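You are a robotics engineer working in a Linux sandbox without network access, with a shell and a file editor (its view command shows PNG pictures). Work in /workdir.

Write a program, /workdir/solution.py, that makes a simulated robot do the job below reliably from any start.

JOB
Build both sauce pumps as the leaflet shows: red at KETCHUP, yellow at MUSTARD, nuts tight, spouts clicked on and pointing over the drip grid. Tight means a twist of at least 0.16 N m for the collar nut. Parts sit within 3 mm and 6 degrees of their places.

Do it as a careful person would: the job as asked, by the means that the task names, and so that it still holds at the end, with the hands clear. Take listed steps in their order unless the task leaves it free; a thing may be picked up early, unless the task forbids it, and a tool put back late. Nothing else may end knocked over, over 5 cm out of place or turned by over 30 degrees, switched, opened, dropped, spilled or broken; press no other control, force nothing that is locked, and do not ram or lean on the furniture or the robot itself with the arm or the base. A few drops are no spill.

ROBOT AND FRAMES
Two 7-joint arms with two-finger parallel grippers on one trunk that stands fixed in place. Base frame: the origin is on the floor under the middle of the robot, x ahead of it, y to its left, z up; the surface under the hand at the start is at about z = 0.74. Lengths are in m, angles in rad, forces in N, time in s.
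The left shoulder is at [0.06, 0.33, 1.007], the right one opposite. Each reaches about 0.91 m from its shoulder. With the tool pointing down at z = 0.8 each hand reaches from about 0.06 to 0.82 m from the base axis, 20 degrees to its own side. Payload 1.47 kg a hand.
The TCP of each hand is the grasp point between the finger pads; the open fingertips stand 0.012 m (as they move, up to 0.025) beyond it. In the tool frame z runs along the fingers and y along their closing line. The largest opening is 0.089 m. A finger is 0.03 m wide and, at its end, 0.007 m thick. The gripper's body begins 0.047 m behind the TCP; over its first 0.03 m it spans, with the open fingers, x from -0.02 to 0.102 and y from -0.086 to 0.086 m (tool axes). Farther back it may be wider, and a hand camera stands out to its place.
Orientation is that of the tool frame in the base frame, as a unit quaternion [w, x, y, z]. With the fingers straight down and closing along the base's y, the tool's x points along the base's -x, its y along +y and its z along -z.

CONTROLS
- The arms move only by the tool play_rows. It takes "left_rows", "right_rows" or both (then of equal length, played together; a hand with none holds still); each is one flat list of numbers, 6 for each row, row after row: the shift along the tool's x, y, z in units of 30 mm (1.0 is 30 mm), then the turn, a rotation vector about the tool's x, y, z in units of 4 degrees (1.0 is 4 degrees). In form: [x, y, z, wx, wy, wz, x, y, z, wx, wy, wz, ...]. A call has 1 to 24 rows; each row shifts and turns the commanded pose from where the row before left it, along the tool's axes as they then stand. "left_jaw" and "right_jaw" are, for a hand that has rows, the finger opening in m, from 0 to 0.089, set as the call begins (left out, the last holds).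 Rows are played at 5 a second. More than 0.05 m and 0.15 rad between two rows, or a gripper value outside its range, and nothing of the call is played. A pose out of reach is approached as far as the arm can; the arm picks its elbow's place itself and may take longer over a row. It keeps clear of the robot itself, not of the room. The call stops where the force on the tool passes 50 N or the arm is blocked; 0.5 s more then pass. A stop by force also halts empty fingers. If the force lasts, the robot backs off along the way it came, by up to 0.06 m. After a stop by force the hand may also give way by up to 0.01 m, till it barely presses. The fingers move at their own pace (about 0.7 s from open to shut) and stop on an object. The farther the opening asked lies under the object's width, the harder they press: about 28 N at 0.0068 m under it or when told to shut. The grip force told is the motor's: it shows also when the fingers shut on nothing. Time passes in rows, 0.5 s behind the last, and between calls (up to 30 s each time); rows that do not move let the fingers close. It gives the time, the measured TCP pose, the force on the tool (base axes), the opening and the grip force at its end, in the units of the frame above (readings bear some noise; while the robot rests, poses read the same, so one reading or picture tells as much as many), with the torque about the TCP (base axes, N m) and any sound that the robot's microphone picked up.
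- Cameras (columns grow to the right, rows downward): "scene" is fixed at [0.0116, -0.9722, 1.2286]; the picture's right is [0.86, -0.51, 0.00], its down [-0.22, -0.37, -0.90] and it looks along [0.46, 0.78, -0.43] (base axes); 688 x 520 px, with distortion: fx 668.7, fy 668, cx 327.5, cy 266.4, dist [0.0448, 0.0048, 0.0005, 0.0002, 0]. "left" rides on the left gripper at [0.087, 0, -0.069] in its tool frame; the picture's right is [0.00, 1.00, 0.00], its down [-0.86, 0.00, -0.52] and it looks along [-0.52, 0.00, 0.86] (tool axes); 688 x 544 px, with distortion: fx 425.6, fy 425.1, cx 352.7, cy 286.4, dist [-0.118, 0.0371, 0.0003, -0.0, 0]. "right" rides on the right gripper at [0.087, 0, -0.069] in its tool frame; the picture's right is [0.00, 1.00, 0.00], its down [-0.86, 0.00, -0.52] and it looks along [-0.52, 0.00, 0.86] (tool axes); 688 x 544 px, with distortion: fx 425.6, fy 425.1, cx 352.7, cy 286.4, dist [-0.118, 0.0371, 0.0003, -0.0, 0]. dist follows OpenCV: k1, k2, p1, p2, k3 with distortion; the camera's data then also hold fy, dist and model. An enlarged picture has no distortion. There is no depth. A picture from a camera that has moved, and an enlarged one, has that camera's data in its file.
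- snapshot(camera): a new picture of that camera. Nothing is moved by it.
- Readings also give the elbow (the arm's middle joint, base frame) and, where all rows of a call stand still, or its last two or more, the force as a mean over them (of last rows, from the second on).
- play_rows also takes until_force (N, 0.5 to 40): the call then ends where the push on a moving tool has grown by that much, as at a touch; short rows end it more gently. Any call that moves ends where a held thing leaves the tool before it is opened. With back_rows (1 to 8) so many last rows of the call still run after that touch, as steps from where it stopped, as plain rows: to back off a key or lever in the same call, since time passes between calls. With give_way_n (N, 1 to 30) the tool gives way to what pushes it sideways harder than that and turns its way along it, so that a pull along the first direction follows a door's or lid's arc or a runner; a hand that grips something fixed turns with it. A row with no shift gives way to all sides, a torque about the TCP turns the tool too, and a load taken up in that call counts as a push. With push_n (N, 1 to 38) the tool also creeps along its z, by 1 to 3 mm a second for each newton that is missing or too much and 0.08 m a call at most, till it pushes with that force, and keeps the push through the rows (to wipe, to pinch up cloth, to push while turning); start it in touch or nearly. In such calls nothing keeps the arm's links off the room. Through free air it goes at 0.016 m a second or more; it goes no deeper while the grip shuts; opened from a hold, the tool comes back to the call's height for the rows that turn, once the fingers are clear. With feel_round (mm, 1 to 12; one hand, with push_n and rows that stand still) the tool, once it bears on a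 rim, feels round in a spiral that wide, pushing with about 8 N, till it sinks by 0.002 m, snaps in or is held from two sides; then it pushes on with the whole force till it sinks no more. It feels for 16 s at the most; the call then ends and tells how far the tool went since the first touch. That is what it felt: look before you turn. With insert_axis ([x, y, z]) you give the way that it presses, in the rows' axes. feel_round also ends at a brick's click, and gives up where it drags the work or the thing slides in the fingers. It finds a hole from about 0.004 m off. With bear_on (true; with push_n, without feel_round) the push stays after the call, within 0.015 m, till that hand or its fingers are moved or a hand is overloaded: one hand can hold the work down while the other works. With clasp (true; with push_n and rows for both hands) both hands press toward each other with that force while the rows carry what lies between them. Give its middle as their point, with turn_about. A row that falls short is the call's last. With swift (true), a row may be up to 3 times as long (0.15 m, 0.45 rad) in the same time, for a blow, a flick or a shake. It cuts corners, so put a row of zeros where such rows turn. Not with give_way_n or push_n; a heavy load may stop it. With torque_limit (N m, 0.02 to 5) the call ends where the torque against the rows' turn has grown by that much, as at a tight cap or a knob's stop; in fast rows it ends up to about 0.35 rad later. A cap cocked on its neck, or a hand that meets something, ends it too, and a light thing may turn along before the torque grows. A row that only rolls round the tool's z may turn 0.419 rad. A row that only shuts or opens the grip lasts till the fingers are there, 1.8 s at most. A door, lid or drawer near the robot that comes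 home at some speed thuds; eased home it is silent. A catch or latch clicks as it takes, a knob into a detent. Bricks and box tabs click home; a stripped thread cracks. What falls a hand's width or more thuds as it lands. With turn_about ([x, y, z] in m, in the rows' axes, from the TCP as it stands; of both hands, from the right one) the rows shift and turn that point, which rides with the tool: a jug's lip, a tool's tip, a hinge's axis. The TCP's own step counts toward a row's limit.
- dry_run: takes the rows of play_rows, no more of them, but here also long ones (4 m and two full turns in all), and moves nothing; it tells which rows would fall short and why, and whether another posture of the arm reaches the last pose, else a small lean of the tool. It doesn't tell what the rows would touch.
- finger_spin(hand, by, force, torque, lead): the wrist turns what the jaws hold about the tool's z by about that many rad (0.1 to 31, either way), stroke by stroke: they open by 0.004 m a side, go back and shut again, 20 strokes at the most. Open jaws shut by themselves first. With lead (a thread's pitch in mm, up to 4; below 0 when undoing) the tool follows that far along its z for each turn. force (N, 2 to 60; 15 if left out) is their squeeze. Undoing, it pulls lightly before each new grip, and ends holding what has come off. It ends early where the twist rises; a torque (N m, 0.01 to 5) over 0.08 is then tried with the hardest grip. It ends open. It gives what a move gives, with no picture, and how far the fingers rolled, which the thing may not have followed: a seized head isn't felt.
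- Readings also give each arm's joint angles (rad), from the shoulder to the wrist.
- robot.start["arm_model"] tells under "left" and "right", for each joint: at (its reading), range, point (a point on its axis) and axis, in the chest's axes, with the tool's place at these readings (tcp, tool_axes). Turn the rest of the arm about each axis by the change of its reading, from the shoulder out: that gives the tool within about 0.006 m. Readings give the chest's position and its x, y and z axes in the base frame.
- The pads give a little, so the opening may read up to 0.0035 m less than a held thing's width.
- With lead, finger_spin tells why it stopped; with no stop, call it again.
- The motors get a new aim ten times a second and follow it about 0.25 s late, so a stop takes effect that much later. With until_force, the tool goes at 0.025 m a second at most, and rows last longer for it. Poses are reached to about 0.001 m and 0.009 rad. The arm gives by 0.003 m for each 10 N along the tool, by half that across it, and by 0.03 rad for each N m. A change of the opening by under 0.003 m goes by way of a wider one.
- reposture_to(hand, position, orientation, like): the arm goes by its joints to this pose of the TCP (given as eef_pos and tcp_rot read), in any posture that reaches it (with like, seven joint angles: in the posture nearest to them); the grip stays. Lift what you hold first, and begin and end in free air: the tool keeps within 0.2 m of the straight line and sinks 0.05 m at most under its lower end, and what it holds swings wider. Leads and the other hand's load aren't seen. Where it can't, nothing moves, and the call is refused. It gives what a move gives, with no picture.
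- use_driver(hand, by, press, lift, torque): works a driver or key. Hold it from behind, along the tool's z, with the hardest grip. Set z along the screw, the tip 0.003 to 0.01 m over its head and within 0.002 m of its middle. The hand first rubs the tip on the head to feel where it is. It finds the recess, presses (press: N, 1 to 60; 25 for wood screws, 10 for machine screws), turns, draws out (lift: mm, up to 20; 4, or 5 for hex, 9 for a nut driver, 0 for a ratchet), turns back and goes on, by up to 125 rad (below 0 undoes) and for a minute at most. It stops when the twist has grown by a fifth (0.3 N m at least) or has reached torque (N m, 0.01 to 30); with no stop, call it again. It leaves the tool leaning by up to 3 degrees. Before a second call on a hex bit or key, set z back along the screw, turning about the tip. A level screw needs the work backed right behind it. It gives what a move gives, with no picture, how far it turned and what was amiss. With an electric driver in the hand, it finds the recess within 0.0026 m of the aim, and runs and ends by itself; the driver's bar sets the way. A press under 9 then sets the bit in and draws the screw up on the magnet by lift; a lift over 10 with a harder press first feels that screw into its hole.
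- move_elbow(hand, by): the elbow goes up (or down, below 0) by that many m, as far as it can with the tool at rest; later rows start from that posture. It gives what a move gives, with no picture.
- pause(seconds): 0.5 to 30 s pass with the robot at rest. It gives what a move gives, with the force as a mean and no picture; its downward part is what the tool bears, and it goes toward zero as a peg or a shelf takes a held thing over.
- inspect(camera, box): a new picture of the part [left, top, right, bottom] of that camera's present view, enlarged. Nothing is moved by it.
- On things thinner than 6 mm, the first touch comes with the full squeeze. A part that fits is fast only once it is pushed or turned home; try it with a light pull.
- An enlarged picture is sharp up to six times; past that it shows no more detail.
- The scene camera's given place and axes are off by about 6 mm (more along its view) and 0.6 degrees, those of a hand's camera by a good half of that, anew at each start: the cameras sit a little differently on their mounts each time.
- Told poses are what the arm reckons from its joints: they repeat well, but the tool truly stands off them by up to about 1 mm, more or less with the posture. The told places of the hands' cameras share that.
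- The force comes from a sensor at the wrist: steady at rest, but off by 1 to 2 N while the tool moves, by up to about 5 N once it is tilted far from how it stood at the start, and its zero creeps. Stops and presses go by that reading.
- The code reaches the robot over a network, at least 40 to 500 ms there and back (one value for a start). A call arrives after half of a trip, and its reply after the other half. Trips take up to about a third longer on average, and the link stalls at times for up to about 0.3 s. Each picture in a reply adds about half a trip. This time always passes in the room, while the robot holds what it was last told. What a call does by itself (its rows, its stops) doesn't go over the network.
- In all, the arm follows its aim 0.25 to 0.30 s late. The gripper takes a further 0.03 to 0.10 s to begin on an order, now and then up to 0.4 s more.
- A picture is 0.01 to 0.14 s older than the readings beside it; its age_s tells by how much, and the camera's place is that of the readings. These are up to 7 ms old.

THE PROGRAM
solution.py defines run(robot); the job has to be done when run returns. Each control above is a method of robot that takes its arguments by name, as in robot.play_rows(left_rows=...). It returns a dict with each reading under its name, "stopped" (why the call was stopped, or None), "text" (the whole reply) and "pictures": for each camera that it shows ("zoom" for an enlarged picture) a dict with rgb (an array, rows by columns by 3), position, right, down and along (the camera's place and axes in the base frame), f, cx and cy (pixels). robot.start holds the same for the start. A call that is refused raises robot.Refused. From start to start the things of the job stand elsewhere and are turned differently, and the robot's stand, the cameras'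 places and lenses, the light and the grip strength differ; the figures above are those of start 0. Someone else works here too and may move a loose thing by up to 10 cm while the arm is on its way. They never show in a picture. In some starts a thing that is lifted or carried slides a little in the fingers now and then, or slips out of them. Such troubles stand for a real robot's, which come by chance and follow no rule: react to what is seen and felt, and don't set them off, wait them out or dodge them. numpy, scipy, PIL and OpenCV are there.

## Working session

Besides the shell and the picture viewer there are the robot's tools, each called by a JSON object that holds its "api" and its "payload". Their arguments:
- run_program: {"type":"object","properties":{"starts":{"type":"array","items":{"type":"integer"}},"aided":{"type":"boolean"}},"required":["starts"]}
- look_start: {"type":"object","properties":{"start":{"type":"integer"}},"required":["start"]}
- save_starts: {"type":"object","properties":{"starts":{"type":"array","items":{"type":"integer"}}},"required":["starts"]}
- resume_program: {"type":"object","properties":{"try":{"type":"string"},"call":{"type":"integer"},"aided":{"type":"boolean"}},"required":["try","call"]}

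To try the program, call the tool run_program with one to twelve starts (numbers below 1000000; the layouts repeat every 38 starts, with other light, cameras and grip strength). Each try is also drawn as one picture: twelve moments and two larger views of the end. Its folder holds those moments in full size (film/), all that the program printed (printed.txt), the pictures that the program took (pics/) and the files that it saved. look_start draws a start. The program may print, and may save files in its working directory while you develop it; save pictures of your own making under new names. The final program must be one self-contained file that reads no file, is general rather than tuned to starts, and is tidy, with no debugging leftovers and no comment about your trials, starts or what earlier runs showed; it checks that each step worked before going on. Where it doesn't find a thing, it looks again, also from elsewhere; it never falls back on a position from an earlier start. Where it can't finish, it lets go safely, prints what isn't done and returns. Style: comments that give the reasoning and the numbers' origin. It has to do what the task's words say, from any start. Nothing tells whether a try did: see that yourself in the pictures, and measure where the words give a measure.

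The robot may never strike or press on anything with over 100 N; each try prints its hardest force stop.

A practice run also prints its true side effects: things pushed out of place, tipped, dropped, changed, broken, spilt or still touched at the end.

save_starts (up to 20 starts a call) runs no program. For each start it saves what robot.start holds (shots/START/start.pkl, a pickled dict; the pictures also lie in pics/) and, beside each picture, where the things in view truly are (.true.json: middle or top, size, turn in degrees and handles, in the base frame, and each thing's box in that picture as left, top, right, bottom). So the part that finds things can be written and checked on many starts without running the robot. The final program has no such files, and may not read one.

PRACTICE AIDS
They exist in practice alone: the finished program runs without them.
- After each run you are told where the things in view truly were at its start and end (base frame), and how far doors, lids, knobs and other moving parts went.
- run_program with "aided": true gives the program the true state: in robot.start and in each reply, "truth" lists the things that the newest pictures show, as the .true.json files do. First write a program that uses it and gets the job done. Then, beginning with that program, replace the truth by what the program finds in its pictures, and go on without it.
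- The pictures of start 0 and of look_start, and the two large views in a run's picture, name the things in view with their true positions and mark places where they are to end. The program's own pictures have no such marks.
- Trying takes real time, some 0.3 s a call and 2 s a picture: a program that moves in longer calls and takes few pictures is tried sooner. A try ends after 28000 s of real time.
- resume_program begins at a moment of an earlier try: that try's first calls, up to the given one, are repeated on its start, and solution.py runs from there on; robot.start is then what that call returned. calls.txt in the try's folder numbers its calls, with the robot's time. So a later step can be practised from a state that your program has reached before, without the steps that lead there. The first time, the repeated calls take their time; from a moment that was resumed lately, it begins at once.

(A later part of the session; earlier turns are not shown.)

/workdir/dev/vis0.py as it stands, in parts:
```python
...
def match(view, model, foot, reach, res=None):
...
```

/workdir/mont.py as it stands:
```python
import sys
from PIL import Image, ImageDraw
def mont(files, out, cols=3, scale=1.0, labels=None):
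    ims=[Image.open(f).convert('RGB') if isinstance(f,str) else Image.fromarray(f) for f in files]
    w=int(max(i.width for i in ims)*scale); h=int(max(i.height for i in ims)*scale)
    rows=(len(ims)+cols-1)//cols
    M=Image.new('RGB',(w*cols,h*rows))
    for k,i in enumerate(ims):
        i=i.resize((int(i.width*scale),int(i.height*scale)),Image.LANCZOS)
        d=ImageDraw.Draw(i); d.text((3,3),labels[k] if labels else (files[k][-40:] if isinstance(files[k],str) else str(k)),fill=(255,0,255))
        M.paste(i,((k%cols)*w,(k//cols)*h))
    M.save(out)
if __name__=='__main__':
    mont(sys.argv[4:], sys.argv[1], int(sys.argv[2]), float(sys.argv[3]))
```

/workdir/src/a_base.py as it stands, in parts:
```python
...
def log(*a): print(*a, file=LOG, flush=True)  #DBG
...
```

```bash
cd /workdir; awk '/STEP ball yellow/{f=1} f' runs/039_start7/log.txt | head -40 | cut -c1-240; grep -n "found ball\|found tray" runs/039_start7/log.txt; cat dev/show.py
```

```text
STEP ball yellow c339 cpu 120 wall 847
ROUTE ball [560.8 -179.8 744.0 y0.0 t0.0] right [-8.1 0.0 29.3 y0.0 t8.6] cost 2.52 opening 0.028
    c340 610.3 l repo  [271.0 579.3 1129.3 y51.6 t0.1] w28.1 f [-0.5  0.4  0.4] mz0.02 q3=-0.0 q7=0.0
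    c341 613.5 r repo  [551.7 -80.8 959.1 y20.8 t8.9] w43.9 f [-0.5 -0.1  0.1] mz-0.02 q3=0.0 q7=0.1
  measure cylinder c343 share 0.89 pale [582.7 -67.6 771.0 y-99.1 t0.0] moved [0.1 0.1 0. ] 
    c344 618.9 r repo  [561.3 -189.8 919.2 y-90.0 t8.6] w43.9 f [-0.5  0.5 -0.2] mz-0.03 q3=-0.0 q7=1.7
    c345 620.5 r play rows=4 [560.1 -190.2 828.6 y-90.0 t8.6] w43.9 f [ 0.1  0.3 -0.2] mz0.00 q3=-0.0 q7=1.6
  measure ball c347 share 0.91 mirror [561.0 -179.6 744.0 y0.0 t0.0] moved [ 0.2  0.2 -0. ] 
    c348 623.1 r play rows=2 jaw=0.028 [560.8 -171.6 797.7 y-90.0 t8.7] w28.1 f [-0.5  0.4 -0.1] mz-0.03 q3=-0.0 q7=1.6
    c349 625.0 r play rows=6 force=4.0 [561.5 -171.9 779.2 y-90.0 t8.6] w28.1 f [-0.3  0.2  0.7] mz-0.02 q3=0.0 q7=1.6 stopped in row 6 (right hand): the force on the tool changed by as much as was asked; the commanded pose now l
    c350 626.1 r play rows=2 [560.6 -171.6 796.9 y-89.8 t8.6] w28.1 f [-0.2  0.   0. ] mz-0.02 q3=0.0 q7=1.7
SETBACK the fingers met something at the ball
ROUTE ball [561.0 -179.6 744.0 y0.0 t0.0] right [-8.1 0.0 29.3 y0.0 t8.6] cost 2.55 opening 0.028
    c351 629.5 r play rows=4 [561.0 -171.1 916.9 y-90.0 t8.6] w28.1 f [-0.3  0.4 -0.2] mz-0.01 q3=0.0 q7=1.7
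    c352 632.3 r repo  [551.1 -80.2 958.9 y20.8 t8.5] w28.1 f [-0.1  0.  -0.5] mz-0.02 q3=0.0 q7=0.1
  measure cylinder c354 share 0.90 pale [582.8 -67.4 771.0 y-99.1 t0.0] moved [0.1 0.2 0. ] 
    c355 636.8 r repo  [561.6 -189.9 919.0 y-90.0 t8.6] w28.1 f [0.2 0.5 0. ] mz-0.01 q3=-0.1 q7=1.7
    c356 638.4 r play rows=4 [560.7 -189.8 829.0 y-89.8 t8.6] w28.1 f [0.  0.5 0. ] mz0.00 q3=0.0 q7=1.6
  measure ball c358 share 0.86 mirror [561.4 -179.5 744.0 y0.0 t0.0] moved [ 0.3  0.2 -0. ] 
    c359 641.0 r play rows=2 jaw=0.028 [561.5 -171.5 797.4 y-89.9 t8.6] w28.1 f [-0.3  0.4  0.1] mz-0.02 q3=0.0 q7=1.7
    c360 642.9 r play rows=6 force=4.0 [561.8 -171.1 779.2 y-89.8 t8.6] w28.1 f [0.1 0.1 0.3] mz-0.01 q3=0.0 q7=1.6 stopped in row 6 (right hand): the force on the tool changed by as much as was asked; the commanded pose now l
    c361 644.0 r play rows=2 [561.0 -171.3 797.1 y-89.9 t8.6] w28.1 f [ 0.   0.  -0.6] mz-0.01 q3=0.0 q7=1.7
SETBACK the fingers met something at the ball
    c362 645.8 r play rows=2 jaw=0.089 [561.1 -171.3 797.0 y-89.9 t8.6] w88.8 f [-0.1  0.  -0.4] mz-0.01 q3=0.0 q7=1.7
    c363 647.2 r play rows=3 [561.4 -171.5 842.3 y-89.9 t8.6] w88.8 f [0. 0. 0.] mz-0.01 q3=0.0 q7=1.7
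    c364 650.0 r repo  [330.8 -592.3 1085.2 y-44.2 t31.3] w88.8 f [ 0.2  0.5 -0.6] mz-0.04 q3=-0.0 q7=0.0
    c367 653.9 r repo  [524.5 -600.6 1085.3 y-30.4 t31.1] w88.8 f [-0.1  0.3  0.1] mz-0.01 q3=0.0 q7=0.0
    c370 657.2 r repo  [722.8 -605.8 1086.0 y-22.5 t31.1] w88.8 f [-0.3  0.3 -0.3] mz-0.01 q3=-0.0 q7=-0.0
    c373 660.7 r repo  [720.4 -377.6 1085.7 y-4.5 t31.2] w88.8 f [-0.4  0.3 -0.2] mz0.00 q3=0.0 q7=0.0
    c376 663.9 r repo  [520.9 -377.0 1085.8 y-5.8 t31.2] w88.8 f [0.1 0.7 0. ] mz-0.04 q3=0.0 q7=0.0
    c379 667.0 r repo  [310.0 -171.9 1095.5 y32.5 t20.4] w88.8 f [-0.1  0.9 -0.6] mz-0.03 q3=0.0 q7=-0.0
    c382 670.1 r repo  [523.5 -155.0 1085.2 y21.0 t30.9] w88.8 f [-0.1  0.7 -0.2] mz-0.05 q3=0.0 q7=-0.0
    c385 674.1 r repo  [721.5 -150.5 1086.6 y15.2 t31.1] w88.8 f [-0.4  0.5 -0.3] mz-0.04 q3=-0.0 q7=-0.0
    c388 678.6 r repo  [270.7 -579.3 1130.1 y-51.6 t0.3] w88.8 f [-0.1  0.2  0.2] mz-0.01 q3=-0.0 q7=0.0
    c389 680.9 l play rows=2 jaw=0.089 [269.9 580.2 1129.6 y51.6 t0.1] w88.8 f [-0.2  0.3  0. ] mz0.00 q3=-0.0 q7=0.0
    c390 682.7 l play rows=5 [308.6 470.7 1094.9 y29.8 t20.0] w88.8 f [-0.9 -0.1 -1. ] mz-0.03 q3=0.1 q7=-0.1
    c393 685.8 l repo  [523.1 487.1 1086.5 y18.8 t30.8] w88.8 f [-0.7 -0.1 -0.7] mz-0.01 q3=0.0 q7=0.0
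    c396 689.8 l repo  [721.5 490.5 1086.1 y13.9 t31.2] w88.8 f [-1.1  0.3 -1.2] mz-0.05 q3=0.0 q7=0.0
    c399 693.3 l repo  [719.8 283.3 1085.9 y-4.1 t31.2] w88.8 f [-1.   0.6 -0.9] mz-0.04 q3=0.0 q7=-0.0
    c402 697.4 l repo  [521.5 283.7 1085.6 y-5.7 t31.1] w88.8 f [-1.   0.4 -0.5] mz-0.04 q3=0.0 q7=-0.0
41:found tray [564.9 -296.6 740.0 y-90.2 t0.0] 
42:found tray [548.1 287.7 740.0 y-87.6 t0.0] 
68:found ball [536.4 466.1 740.0 y-0.4 t0.0] 
70:found ball [560.6 -179.7 744.0 y-0.9 t0.0] 
370:found ball [561.5 -179.8 744.0 y-2.9 t0.0] 
408:found ball [561.9 -179.7 744.0 y-0.5 t0.0] 
447:found ball [561.8 -179.1 744.0 y0.9 t0.0] 
448:found ball [696.4 674.2 740.0 y1.4 t0.0] 
500:found ball [562.1 -178.9 744.0 y-1.6 t0.0] 
501:found ball [696.0 674.9 740.0 y1.3 t0.0] 
527:found ball [562.3 -179.3 744.0 y-0.4 t0.0] 
546:found ball [562.6 -179.0 744.0 y-1.1 t0.0] 
574:found ball [562.5 -179.0 744.0 y0.2 t0.0] 
exec(open('/workdir/dev/off2.py').read())
ims=[]
for a in sys.argv[1:]:
    run,c=a.split(':'); v=shot(run,int(c.rstrip('b'))); s=v.s
    P=Pose(*s['before' if c.endswith('b') else 'pose']) if 'pose' in s else None
    im=draw(v,[(SHAPES[s['kind']],P)] if P and s['kind'] in SHAPES else []); im=cv2.resize(im,None,fx=0.66,fy=0.66,interpolation=cv2.INTER_AREA); cv2.putText(im,a,(2,12),0,0.45,(255,0,255)); ims.append(im)
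while len(ims)%3: ims.append(ims[0]*0)
cv2.imwrite('v/a.png',np.vstack([np.hstack(ims[i:i+3]) for i in range(0,len(ims),3)])[...,::-1])
```

```bash
cd /workdir; grep -v "^    c" runs/039_start7/log.txt | awk '/STEP ball yellow/{f=1} f' | cut -c1-160 | grep "ROUTE\|SETB\|measure ball\|examined"; grep "play rows=[0-9]* force=4" runs/039_start7/log.txt | tail -5 | cut -c1-120; python3 dev/show.py 039_start7:347 039_start65:749 039_start65:767 039_start60:1012 039_start63:818 039_start63:828
```

```text
ROUTE ball [560.8 -179.8 744.0 y0.0 t0.0] right [-8.1 0.0 29.3 y0.0 t8.6] cost 2.52 opening 0.028
  measure ball c347 share 0.91 mirror [561.0 -179.6 744.0 y0.0 t0.0] moved [ 0.2  0.2 -0. ] 
SETBACK the fingers met something at the ball
ROUTE ball [561.0 -179.6 744.0 y0.0 t0.0] right [-8.1 0.0 29.3 y0.0 t8.6] cost 2.55 opening 0.028
  measure ball c358 share 0.86 mirror [561.4 -179.5 744.0 y0.0 t0.0] moved [ 0.3  0.2 -0. ] 
SETBACK the fingers met something at the ball
  examined ball c426 0.78 ball [561.8 -179.8 744.0 y0.0 t0.0] 1.00 
ROUTE ball [561.8 -179.8 744.0 y0.0 t0.0] right [-8.1 0.0 29.3 y0.0 t8.6] cost 2.54 opening 0.028
  measure ball c433 share 0.88 mirror [561.7 -179.1 744.0 y-0.0 t0.0] moved [-0.   0.8 -0. ] 
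SETBACK the fingers met something at the ball
  examined ball c500 0.76 ball [561.9 -179.7 744.0 y0.0 t0.0] 1.00 
ROUTE ball [561.9 -179.7 744.0 y0.0 t0.0] right [-8.1 0.0 29.3 y0.0 t8.6] cost 2.53 opening 0.028
  measure ball c507 share 0.88 mirror [562.1 -179.2 744.0 y0.0 t0.0] moved [ 0.2  0.5 -0. ] 
SETBACK the fingers met something at the ball
  examined ball c574 0.79 ball [562.3 -179.4 744.0 y0.0 t0.0] 1.00 
  examined ball c587 0.00
  examined ball c600 0.76 ball [562.3 -179.5 744.0 y0.0 t0.0] 1.00 
ROUTE ball [562.3 -179.4 744.0 y0.0 t0.0] right [-4.0 0.0 30.7 y0.0 t17.2] cost 2.84 opening 0.028
  measure ball c608 share 0.89 mirror [562.6 -179.3 744.0 y0.0 t0.0] moved [ 0.3  0.1 -0. ] 
SETBACK the fingers met something at the ball
  examined ball c675 0.75 ball [562.4 -179.2 744.0 y0.0 t0.0] 1.00 
  examined ball c688 0.00
  examined ball c701 0.77 ball [562.3 -179.5 744.0 y0.0 t0.0] 1.00 
  examined ball c728 0.74 ball [562.4 -179.3 744.0 y0.0 t0.0] 1.00 
  examined ball c740 0.77 ball [562.3 -179.4 744.0 y0.0 t0.0] 1.00 
  examined ball c764 0.78 ball [562.2 -179.4 744.0 y0.0 t0.0] 1.00 
  examined ball c776 0.74 ball [562.4 -179.4 744.0 y0.0 t0.0] 1.00 
  examined ball c833 0.75 ball [562.3 -179.4 744.0 y0.0 t0.0] 1.00 
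  examined ball c845 0.76 ball [562.5 -179.5 744.0 y0.0 t0.0] 1.00 
  examined ball c851 0.00
  examined ball c857 0.00
  examined ball c860 0.16 ball [202.1 -131.8 740.0 y0.0 t0.0] 1.00 
  examined ball c915 0.12 ball [253.1 20.4 740.0 y0.0 t0.0] 1.00 
  examined ball c927 0.00
  examined ball c940 0.00
  examined ball c953 0.04 ball [515.5 621.6 740.0 y0.0 t0.0] 1.00 
SETBACK no ball stands ready
    c349 625.0 r play rows=6 force=4.0 [561.5 -171.9 779.2 y-90.0 t8.6] w28.1 f [-0.3  0.2  0.7] mz-0.02 q3=0.0 q7=1.6 s
    c360 642.9 r play rows=6 force=4.0 [561.8 -171.1 779.2 y-89.8 t8.6] w28.1 f [0.1 0.1 0.3] mz-0.01 q3=0.0 q7=1.6 stop
    c435 748.9 r play rows=6 force=4.0 [562.5 -171.7 779.0 y-89.8 t8.3] w27.7 f [-0.1 -0.3  0.8] mz0.00 q3=0.0 q7=1.7 st
    c509 875.2 r play rows=6 force=4.0 [563.1 -170.8 778.9 y-90.0 t8.5] w28.4 f [-0.2 -0.1  0.5] mz-0.01 q3=0.0 q7=1.7 s
    c610 1041.3 r play rows=6 force=4.0 [563.2 -174.6 778.7 y-90.0 t17.3] w27.7 f [-0.6 -0.1  0.3] mz-0.02 q3=0.0 q7=1.4
```

View /workdir/v/a.png

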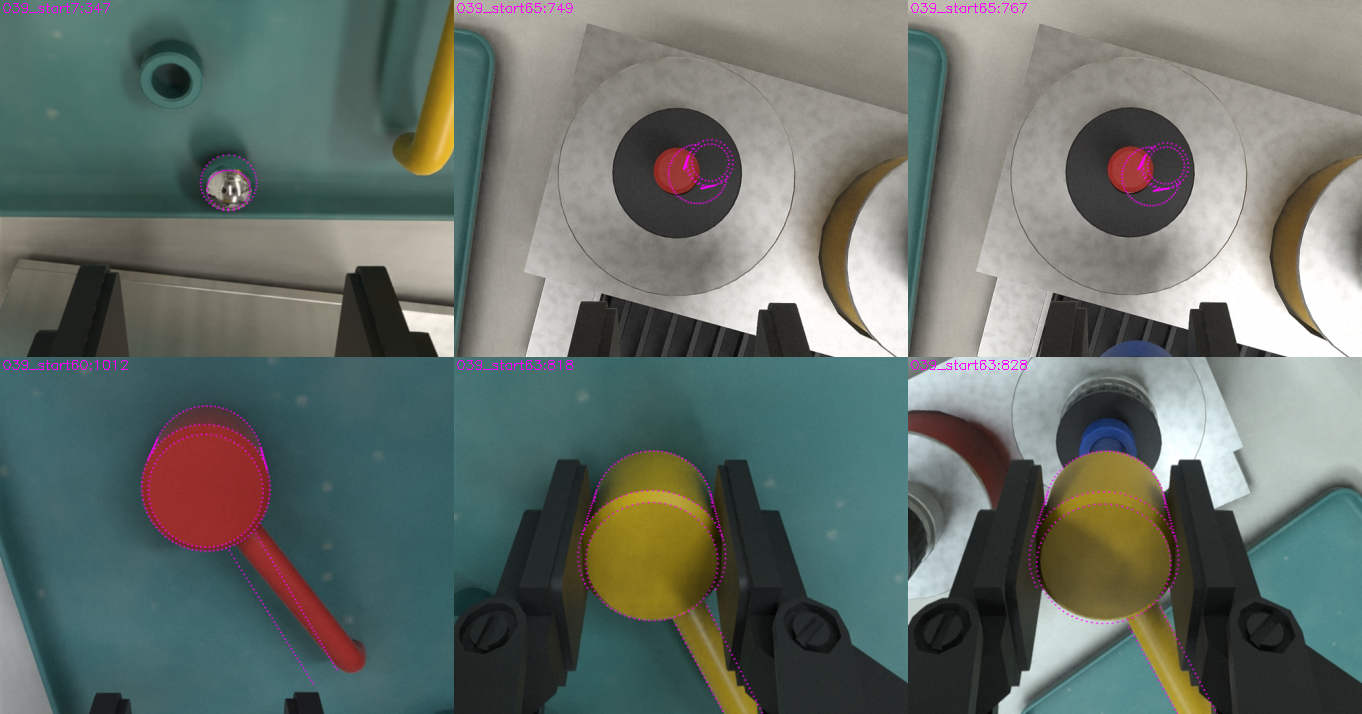

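```bash
cd /workdir; python3 - <<'E'
import re,glob,collections
D=collections.defaultdict(list); L=collections.defaultdict(list); Z=collections.defaultdict(list)
for f in sorted(glob.glob('runs/03[79]_*/log.txt')):
    kind=None
    for l in open(f):
        if l.startswith('STEP'): kind=l.split()[1]
        m=re.match(r'  caught (\S+)',l)
        if m: D[kind].append(round(float(m[1])))
        m=re.match(r'  depth left (\S+) after (\d+)',l)
        if m: L[kind].append((float(m[1]),int(m[2])))
        m=re.match(r'  held (?:red |yellow )?(\w+) c(\d+) share (\S+) foot \[([^\]]*)\]',l)
        if m and '039' in f:
            v=[float(x) for x in m[4].split()]
            if max(map(abs,v))>1.4: Z[m[1]].append((f[9:17],m[2],m[3],v))
for k in D: print('caught',k,sorted(collections.Counter(D[k]).items()))
for k in L: print('left',k,min(x for x,_ in L[k]),max(x for x,_ in L[k]),sorted(collections.Counter(a for _,a in L[k]).items()))
for k in Z:
    for z in Z[k]: print(k,z)
E
```

```text
caught jar [(2, 3), (49, 1), (50, 4), (51, 3), (52, 1), (54, 5), (55, 1), (56, 1)]
caught spring [(30, 5), (32, 21), (33, 13)]
caught lid [(3, 2), (4, 7), (5, 6), (6, 5), (7, 3)]
caught cylinder [(92, 9), (93, 3)]
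caught plunger [(3, 12), (8, 7), (9, 3), (10, 2), (44, 10), (45, 4), (46, 10), (50, 3)]
caught ring [(38, 35), (39, 1), (41, 12)]
caught spout [(2, 19), (3, 17), (4, 1), (12, 1)]
caught grid [(8, 1)]
left grid -0.5 0.6 [(0, 15), (1, 1)]
left jar -0.5 1.9 [(0, 25), (1, 4), (3, 1), (6, 2)]
left lid -1.2 0.4 [(0, 26), (2, 1), (3, 2), (4, 1), (5, 1), (6, 1)]
left cylinder -0.4 1.4 [(0, 7), (1, 21), (2, 3), (10, 1)]
left ball -0.8 0.5 [(0, 30)]
left spring -2.2 0.5 [(0, 16), (1, 6), (2, 2), (5, 2), (9, 1), (10, 1)]
left plunger -1.1 0.2 [(0, 25), (3, 1)]
left nut -8.5 -0.2 [(0, 26)]
left ring -1.1 1.9 [(0, 26)]
left spout -2.6 1.9 [(0, 18), (1, 2)]
spout ('start16/', '868', '0.93', [-0.5, -0.1, 3.2])
spout ('start17/', '847', '0.97', [0.1, 0.3, -2.7])
spout ('start63/', '828', '0.84', [-0.1, -0.1, 2.3])
spout ('start65/', '988', '0.98', [-0.2, 0.3, 2.2])
plunger ('start17/', '427', '0.93', [0.4, 0.1, -1.5])
grid ('start62/', '105', '0.61', [-0.4, 0.2, -3.4])
cylinder ('start62/', '254', '0.77', [-0.2, 1.5, 0.6])
jar ('start65/', '148', '1.00', [-0.1, 1.1, -3.5])
ring ('start65/', '853', '0.91', [-0.1, 0.2, -1.7])
ring ('start65/', '958', '0.61', [-0.1, 0.5, 2.2])
```

```bash
cd /workdir; grep -v "^    c" runs/039_start62/log.txt | awk '/STEP plunger red/{f=1} /STEP plunger yellow/{f=0} f' | cut -c1-150 | grep -v caught | head -30;  grep -v "^    c" runs/039_start62/log.txt | awk '/STEP plunger red/{f=1} /STEP plunger yellow/{f=0} f' | grep caught | cut -c1-80| awk 'NR%3==1' | head -14; for s in 60 65 63 62 11 16 17; do echo == $s; grep "^NUT\|stroke\|off the well" runs/039_start$s/log.txt | grep -v " 12 $" | cut -c1-100; done
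```

```text
STEP plunger red c413 cpu 102 wall 905
ROUTE red plunger [526.3 219.5 744.0 y0.0 t0.0] right [3.0 0.0 108.6 y0.0 t17.2] cost 0.80 opening 0.028
  measure cylinder c417 share 0.94 pale [638.6 -98.3 771.0 y176.6 t0.0] moved [-0.  0.  0.] 
  measure red plunger c420 share 0.94 red [526.8 218.6 744.0 y0.0 t0.0] moved [ 0.5 -1.   0. ] 
  ref red plunger c425 share 0.37
  above [639.0 -98.5 897.2 y26.8 t0.1] 
SETBACK the red plunger does not go in
ROUTE red plunger [630.0 -220.0 740.0 y15.0 t0.0] right [0.0 0.0 105.3 y0.0 t0.0] cost 0.14 opening 0.028
  measure cylinder c482 share 0.93 pale [639.7 -99.0 771.0 y176.6 t0.0] moved [ 1.1 -0.7  0. ] 
  measure red plunger c485 share 0.87 red [630.3 -220.5 740.0 y15.0 t0.0] moved [ 0.3 -0.5  0. ] 
  ref red plunger c490 share 0.97
  held red plunger c496 share 1.00 foot [ 0.1  0.1 -0.1] turn [-0.1 -0.1 -0. ] fit  dead 
  above [639.7 -98.8 897.1 y26.5 t0.2] 
  depth left -0.1 after 0 [ 0.6 -0. ]
  measure red plunger c505 share 0.94 red [639.4 -97.1 832.0 y176.6 t0.0] moved [-0.3  1.9  0. ] 
  seat True [-0.3  1.9  0. ] well [ 0.1 -0.7] 0.0
  caught 3.1 [1.2 0.5] [0.1 0.  2.7] [-8. -8.]
  caught 3.2 [-1.1  1.6] [-0.1  0.4  2.6] [1. 7.]
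  caught 3.0 [0.6 3.1] [0.6 0.  3. ] [ 20. -28.]
  caught 3.0 [1.4 1.8] [ 0.1 -0.2  3.3] [ -2. -20.]
== 60
NUT right [679.5 -142.6 919.1 y114.2 t0.0] 3.3600000000000003
  stroke foot 0.8687 twist 0.05 0.04 0.04 36 
  stroke foot 0.8685 twist 0.05 0.04 0.12 36 
  stroke foot 0.8685 twist 0.25 0.27 0.15 36 
  stroke foot 0.8680 twist 0.26 36 
  off the well [  2.3   0.  129.5]
NUT right [674.5 -262.9 919.1 y103.6 t0.0] 3.3600000000000003
  stroke foot 0.8686 twist -0.02 0.05 0.05 36 
  stroke foot 0.8684 twist 0.05 0.04 0.16 36 
  stroke foot 0.8682 twist 0.28 0.25 0.25 36 
  off the well [  2.3  -1.1 129.5]
== 65
NUT right [748.2 -93.6 921.6 y59.7 t11.5] 1.4000000000000001
  stroke foot 0.8688 twist 0.03 0.02 0.01 33 
  stroke foot 0.8686 twist 0.03 0.0 0.18 33 
  stroke foot 0.8692 twist 0.2 0.14 -0.03 33 STOPPED
  stroke foot 0.8683 twist 0.19 0.2 30 
  off the well [  3.    1.9 129.5]
NUT right [741.9 -221.1 919.1 y106.5 t0.0] 3.3600000000000003
  stroke foot 0.8688 twist 0.04 0.03 0.05 36 
  stroke foot 0.8686 twist 0.03 0.04 0.14 36 
  stroke foot 0.8686 twist 0.24 0.24 0.23 36 
  off the well [  1.3  -0.1 129.5]
== 63
NUT right [580.9 -6.8 919.1 y129.2 t0.0] 3.3600000000000003
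  stroke foot 0.8693 twist 0.04 0.04 -0.05 36 
  stroke foot 0.8691 twist 0.04 0.04 0.08 36 
  stroke foot 0.8688 twist 0.22 0.31 0.24 36 
  off the well [  2.1  -1.3 129.5]
NUT right [697.6 -28.5 921.6 y97.9 t11.5] 2.5200000000000005
  stroke foot 0.8687 twist 0.01 -0.01 0.03 33 
  stroke foot 0.8681 twist 0.23 0.18 0.14 33 
  stroke foot 0.8686 twist 0.21 33 
  off the well [  2.4   1.7 129.5]
== 62
NUT right [639.0 -97.9 919.1 y119.3 t0.0] 3.3600000000000003
  stroke foot 0.8725 twist 12 STOPPED
  stroke foot 0.8700 twist 0.05 0.01 0.03 36 
  stroke foot 0.8692 twist 0.05 0.05 0.05 36 
  stroke foot 0.8690 twist 0.03 0.03 0.04 36 
  stroke foot 0.8687 twist 0.05 0.06 0.06 36 
  stroke foot 0.8684 twist -0.06 0.05 0.06 36 
  stroke foot 0.8681 twist 0.05 0.25 0.27 36 
  stroke foot 0.8679 twist 0.32 36 
  off the well [  0.7   0.1 129.5]
NUT right [520.4 -89.9 919.1 y125.0 t0.0] 3.3600000000000003
  stroke foot 0.8687 twist 0.04 0.05 0.03 36 
  stroke foot 0.8682 twist 0.02 0.04 0.18 36 
  stroke foot 0.8682 twist 0.27 0.31 0.32 36 
  off the well [  2.    0.5 129.5]
== 11
NUT right [615.8 -141.1 919.1 y116.2 t0.0] 3.3600000000000003
  stroke foot 0.8704 twist 0.24 0.25 0.24 36 
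  off the well [  0.8  -0.4 129.5]
NUT right [620.3 -261.3 919.1 y104.4 t0.0] 3.3600000000000003
  stroke foot 0.8706 twist 0.25 0.29 0.28 36 
  off the well [  0.8  -0.  129.5]
== 16
NUT right [727.2 -174.5 919.1 y110.5 t0.0] 3.3600000000000003
  stroke foot 0.8687 twist 0.04 0.05 0.04 36 
  stroke foot 0.8685 twist 0.04 0.05 0.2 36 
  stroke foot 0.8681 twist 0.26 0.24 36 
  off the well [  0.2  -0.1 129.5]
NUT right [609.1 -162.8 919.1 y114.3 t0.0] 3.3600000000000003
  stroke foot 0.8689 twist 0.03 0.03 0.05 36 
  stroke foot 0.8682 twist 0.05 0.05 0.2 36 
  stroke foot 0.8683 twist 0.27 0.27 36 
  off the well [  0.8   0.1 129.5]
== 17
NUT right [621.0 -101.2 919.1 y119.6 t0.0] 3.3600000000000003
  stroke foot 0.8694 twist -0.02 0.03 0.03 36 
  stroke foot 0.8693 twist 0.03 0.03 0.14 36 
  stroke foot 0.8691 twist 0.3 0.28 0.26 36 
  off the well [  2.7  -0.4 129.5]
NUT right [745.1 -92.5 921.6 y67.8 t11.5] 1.6800000000000002
  stroke foot 0.8705 twist 0.02 0.02 0.01 33 STOPPED
  stroke foot 0.8693 twist 0.02 0.01 0.14 30 
  stroke foot 0.8690 twist 0.19 0.22 0.18 30 
  stroke foot 0.8692 twist 0.18 30 
  off the well [  0.1   2.5 129.5]
```

```bash
cd /workdir; grep -c "heard: snap" runs/03[79]_*/log.txt | tr '\n' ' '; echo; grep -n "found red spout\|forgot" runs/039_start60/log.txt | head -3; grep -h "heard:" runs/03[79]_*/log.txt | grep -o "heard: [a-z ,]*" | cut -c1-18 | sort | uniq -c; cat dev/off2.py | head -60; ls runs/039_start60/state*.pkl | tail -8 | tr '\n' ' '; grep -v "^    c" runs/039_start60/log.txt | grep "^STEP\|SETB\|RELAY\|SEARCH" | cut -c1-110 | head -40
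```

```text
runs/037_start20/log.txt:2 runs/037_start21/log.txt:2 runs/037_start22/log.txt:0 runs/037_start23/log.txt:2 runs/037_start24/log.txt:2 runs/037_start25/log.txt:2 runs/037_start26/log.txt:2 runs/037_start27/log.txt:0 runs/039_start11/log.txt:2 runs/039_start16/log.txt:1 runs/039_start17/log.txt:2 runs/039_start60/log.txt:1 runs/039_start62/log.txt:2 runs/039_start63/log.txt:2 runs/039_start65/log.txt:1 runs/039_start7/log.txt:0 
58:found red spout [510.6 54.9 744.0 y17.2 t0.0] 
988:found red spout [711.1 488.3 740.0 y-170.1 t0.0] 
1068:found red spout [458.9 -53.3 740.0 y15.4 t0.0] 
      2 heard: pop stops s
     16 heard: snap stoppe
      7 heard: snap stops 
     29 heard: thud
      1 heard: thud stops 
      1 heard: thud, thud 
import glob, json, sys, os, re
sys.path.insert(0,'/workdir')
from mont import mont
os.chdir('/workdir')
for f in sorted(glob.glob('/workdir/src/*.py')): exec(compile(open(f).read(),f,'exec'))
def log(*a): print(*a)
STARTS=[0,1,2,3,4,5,6,7,9,10,17,18]
M0={'right':np.array([0.739,-0.783,-5.96,3.4842,-5.8495,-3.3948])*1e-3,'left':np.array([-1.3492,0.9469,7.3325,1.8042,1.0737,0.5131])*1e-3}
def loadv(f,mount=None):
    d=pickle.load(open(f,'rb'))
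    if 'picture' in d:
        d['picture']['rgb']=cv2.imdecode(d['picture']['rgb'],1)
        v=View(d['picture'],d['mount'] if mount is None else mount); p,R,w=d['tool']; v.note=d.get('note')
    else:
        pos,ax=d['told']
        v=View(dict(rgb=cv2.imdecode(d['rgb'],1),position=pos,right=ax[:,0],down=ax[:,1],along=ax[:,2],f=d['f'][0],fy=d['f'][1],cx=d['c'][0],cy=d['c'][1],dist=d['dist']),np.zeros(6) if mount is None else mount)
        p,R,w=d['tool']
    v.tool=Pose(p,R); v.width=w; v.cover(finger_solids(w),v.tool); v.name=os.path.basename(f); v.side='left' if 'left' in v.name else 'right'
    return v
def runviews(s,pat='',run='021'): return [loadv(f) for f in sorted(glob.glob(f'/workdir/runs/{run}_start{s}/v*.pkl')) if re.search(pat,os.path.basename(f))]
def runtruth(s,run='021'): return pickle.load(open(f'/workdir/runs/{run}_start{s}/truth.pkl','rb'))
def tfoot(t): return np.r_[t['centre'][:2], t['centre'][2]-t['size'][2]/2]
def draw(v,items,k=1,img=None):
    img=cv2.resize(v.rgb,None,fx=k,fy=k,interpolation=cv2.INTER_CUBIC) if img is None else img
    for shape,pose in items:
        for u,w in v.project(shape.outline(pose,v.eye)[:,:3]):
            if abs(u)<2000 and abs(w)<2000: cv2.circle(img,(int(round(((u+.5)*k-.5)*8)),int(round(((w+.5)*k-.5)*8))),5,(255,0,255),-1,cv2.LINE_AA,3)
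    return img
def residuals(v,shape,pose):
    eye=pose.inverse()@v.eye; out=[]
    for e in shape.edges[:6]+[s.flanks(eye) for s in shape.flanks]:
        e=shape.visible(e,eye)
        if len(e)<3: out.append('-'); continue
        E=np.c_[pose@e[:,:3],e[:,3:]@pose.R.T]
        found,n,hit,clear=find_edges(v,E,3); px=v.project(E[:,:3])
        rad=unit(e[:,:3]*[1,1,0])@pose.R.T
        g=((v.project(E[:,:3]+1e-3*rad)-px)*n).sum(1); miss=((found-px)*n).sum(1)
        m=hit&(np.abs(g)>0.5)
        out.append(f'{np.median(miss[m]/g[m]):+.2f}±{np.std(miss[m]/g[m]):.2f}({m.sum()}/{clear.sum()})' if m.sum()>2 else '-')
    return ' '.join(out)
def calviews(s,pat=''):
    M=pickle.load(open('/workdir/dev/mounts.pkl','rb')); vs=runviews(s,pat)
    for v in vs: v.remount(M[s,v.side])
    return vs
def rect(views,pose,hx,hy,z,res):
    xs,ys=spread(hx,res),spread(hy,res)[::-1]
    G=pose@np.stack(list(np.meshgrid(xs,ys))+[np.full((len(ys),len(xs)),z)],-1); tot=0; W=1e-6
    for v in views:
        rgb,ok=v.sample(v.project(G)); w=(ok*np.exp(-(apart(G,v.eye)/0.2)**2))[...,None]; tot=tot+rgb*w; W=W+w
    return tot/W
def ruler(img,hx,hy,res,step=0.01):
    img=np.ascontiguousarray(np.clip(img,0,255).astype(np.uint8)); H,W=img.shape[:2]
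    for x in spread(hx,step):
        u=int(round(W//2+x/res)); cv2.line(img,(u,0),(u,6),(255,0,255),1)
        if round(x/step)%2==0: cv2.putText(img,str(round(x*1e3)),(u-10,18),0,0.35,(255,0,255))
    for y in spread(hy,step):
        w=int(round(H//2-y/res)); cv2.line(img,(0,w),(6,w),(255,0,255),1)
        if round(y/step)%2==0: cv2.putText(img,str(round(y*1e3)),(8,w+4),0,0.35,(255,0,255))
    return img
def tune(make,par,cases,leeway=[.01,.01,0,0,0,.05],iters=4,span=3,prior=1.0):
runs/039_start60/state696.pkl runs/039_start60/state727.pkl runs/039_start60/state823.pkl runs/039_start60/state854.pkl runs/039_start60/state90.pkl runs/039_start60/state943.pkl runs/039_start60/state97.pkl runs/039_start60/state974.pkl SEARCH [127, 130, 133, 136, 139, 142, 145, 148, 152, 155, 158, 161, 164, 167, 170, 173] 16
STEP grid red c186 cpu 101 wall 516
STEP jar red c213 cpu 104 wall 563
RELAY cylinder [787.7 -63.6 740.0 y-0.0 t0.0] -> [510.0 -220.0 740.0 y0.0 t0.0] right [-0.9 0.0 128.5 y0.0 t25
RELAY ball [790.0 -118.4 740.0 y0.0 t0.0] -> [830.0 -300.0 740.0 y0.0 t0.0] right [-0.2 0.0 31.4 y0.0 t25.8] 3
SETBACK the red jar slipped out of the fingers
SEARCH [271, 274, 277, 280, 283, 286, 289, 292, 297, 300, 303, 306, 309, 312, 315, 318] 16
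STEP jar yellow c388 cpu 299 wall 1036
STEP lid red c414 cpu 301 wall 1078
STEP lid yellow c453 cpu 304 wall 1143
STEP cylinder red c480 cpu 307 wall 1184
STEP cylinder yellow c515 cpu 313 wall 1252
STEP ball red c543 cpu 317 wall 1299
STEP ball yellow c567 cpu 319 wall 1327
STEP spring red c589 cpu 321 wall 1354
STEP spring yellow c614 cpu 323 wall 1393
STEP plunger red c639 cpu 324 wall 1432
STEP plunger yellow c668 cpu 328 wall 1485
STEP nut red c696 cpu 331 wall 1531
STEP tight nut red c727 cpu 335 wall 1588
STEP nut yellow c823 cpu 337 wall 1908
STEP tight nut yellow c854 cpu 340 wall 1964
STEP ring red c943 cpu 342 wall 2319
STEP ring yellow c974 cpu 347 wall 2382
STEP spout red c1004 cpu 349 wall 2432
SETBACK the red spout is not on its seat
SEARCH [1043, 1046, 1049, 1052, 1055, 1058, 1061, 1064, 1069, 1072, 1075, 1078, 1081, 1084, 1087, 1090] 16
SETBACK the right hand was stopped: stopped (right hand): the force on the tool passed its limit at 66 N (the 
SETBACK the right hand was stopped: stopped in row 3 (right hand): the force on the tool passed its limit at 7
SETBACK the right hand was stopped: stopped in row 3 (right hand): the force on the tool passed its limit at 7
SETBACK the right hand was stopped: stopped in row 4 (right hand): the force on the tool passed its limit at 7
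SETBACK the red spout is not where it was seen
SEARCH [1143, 1146, 1149, 1152, 1155, 1158, 1161, 1164, 1168, 1171, 1174, 1177, 1180, 1183, 1186, 1189] 16
SETBACK the fingers met something at the red spout
```

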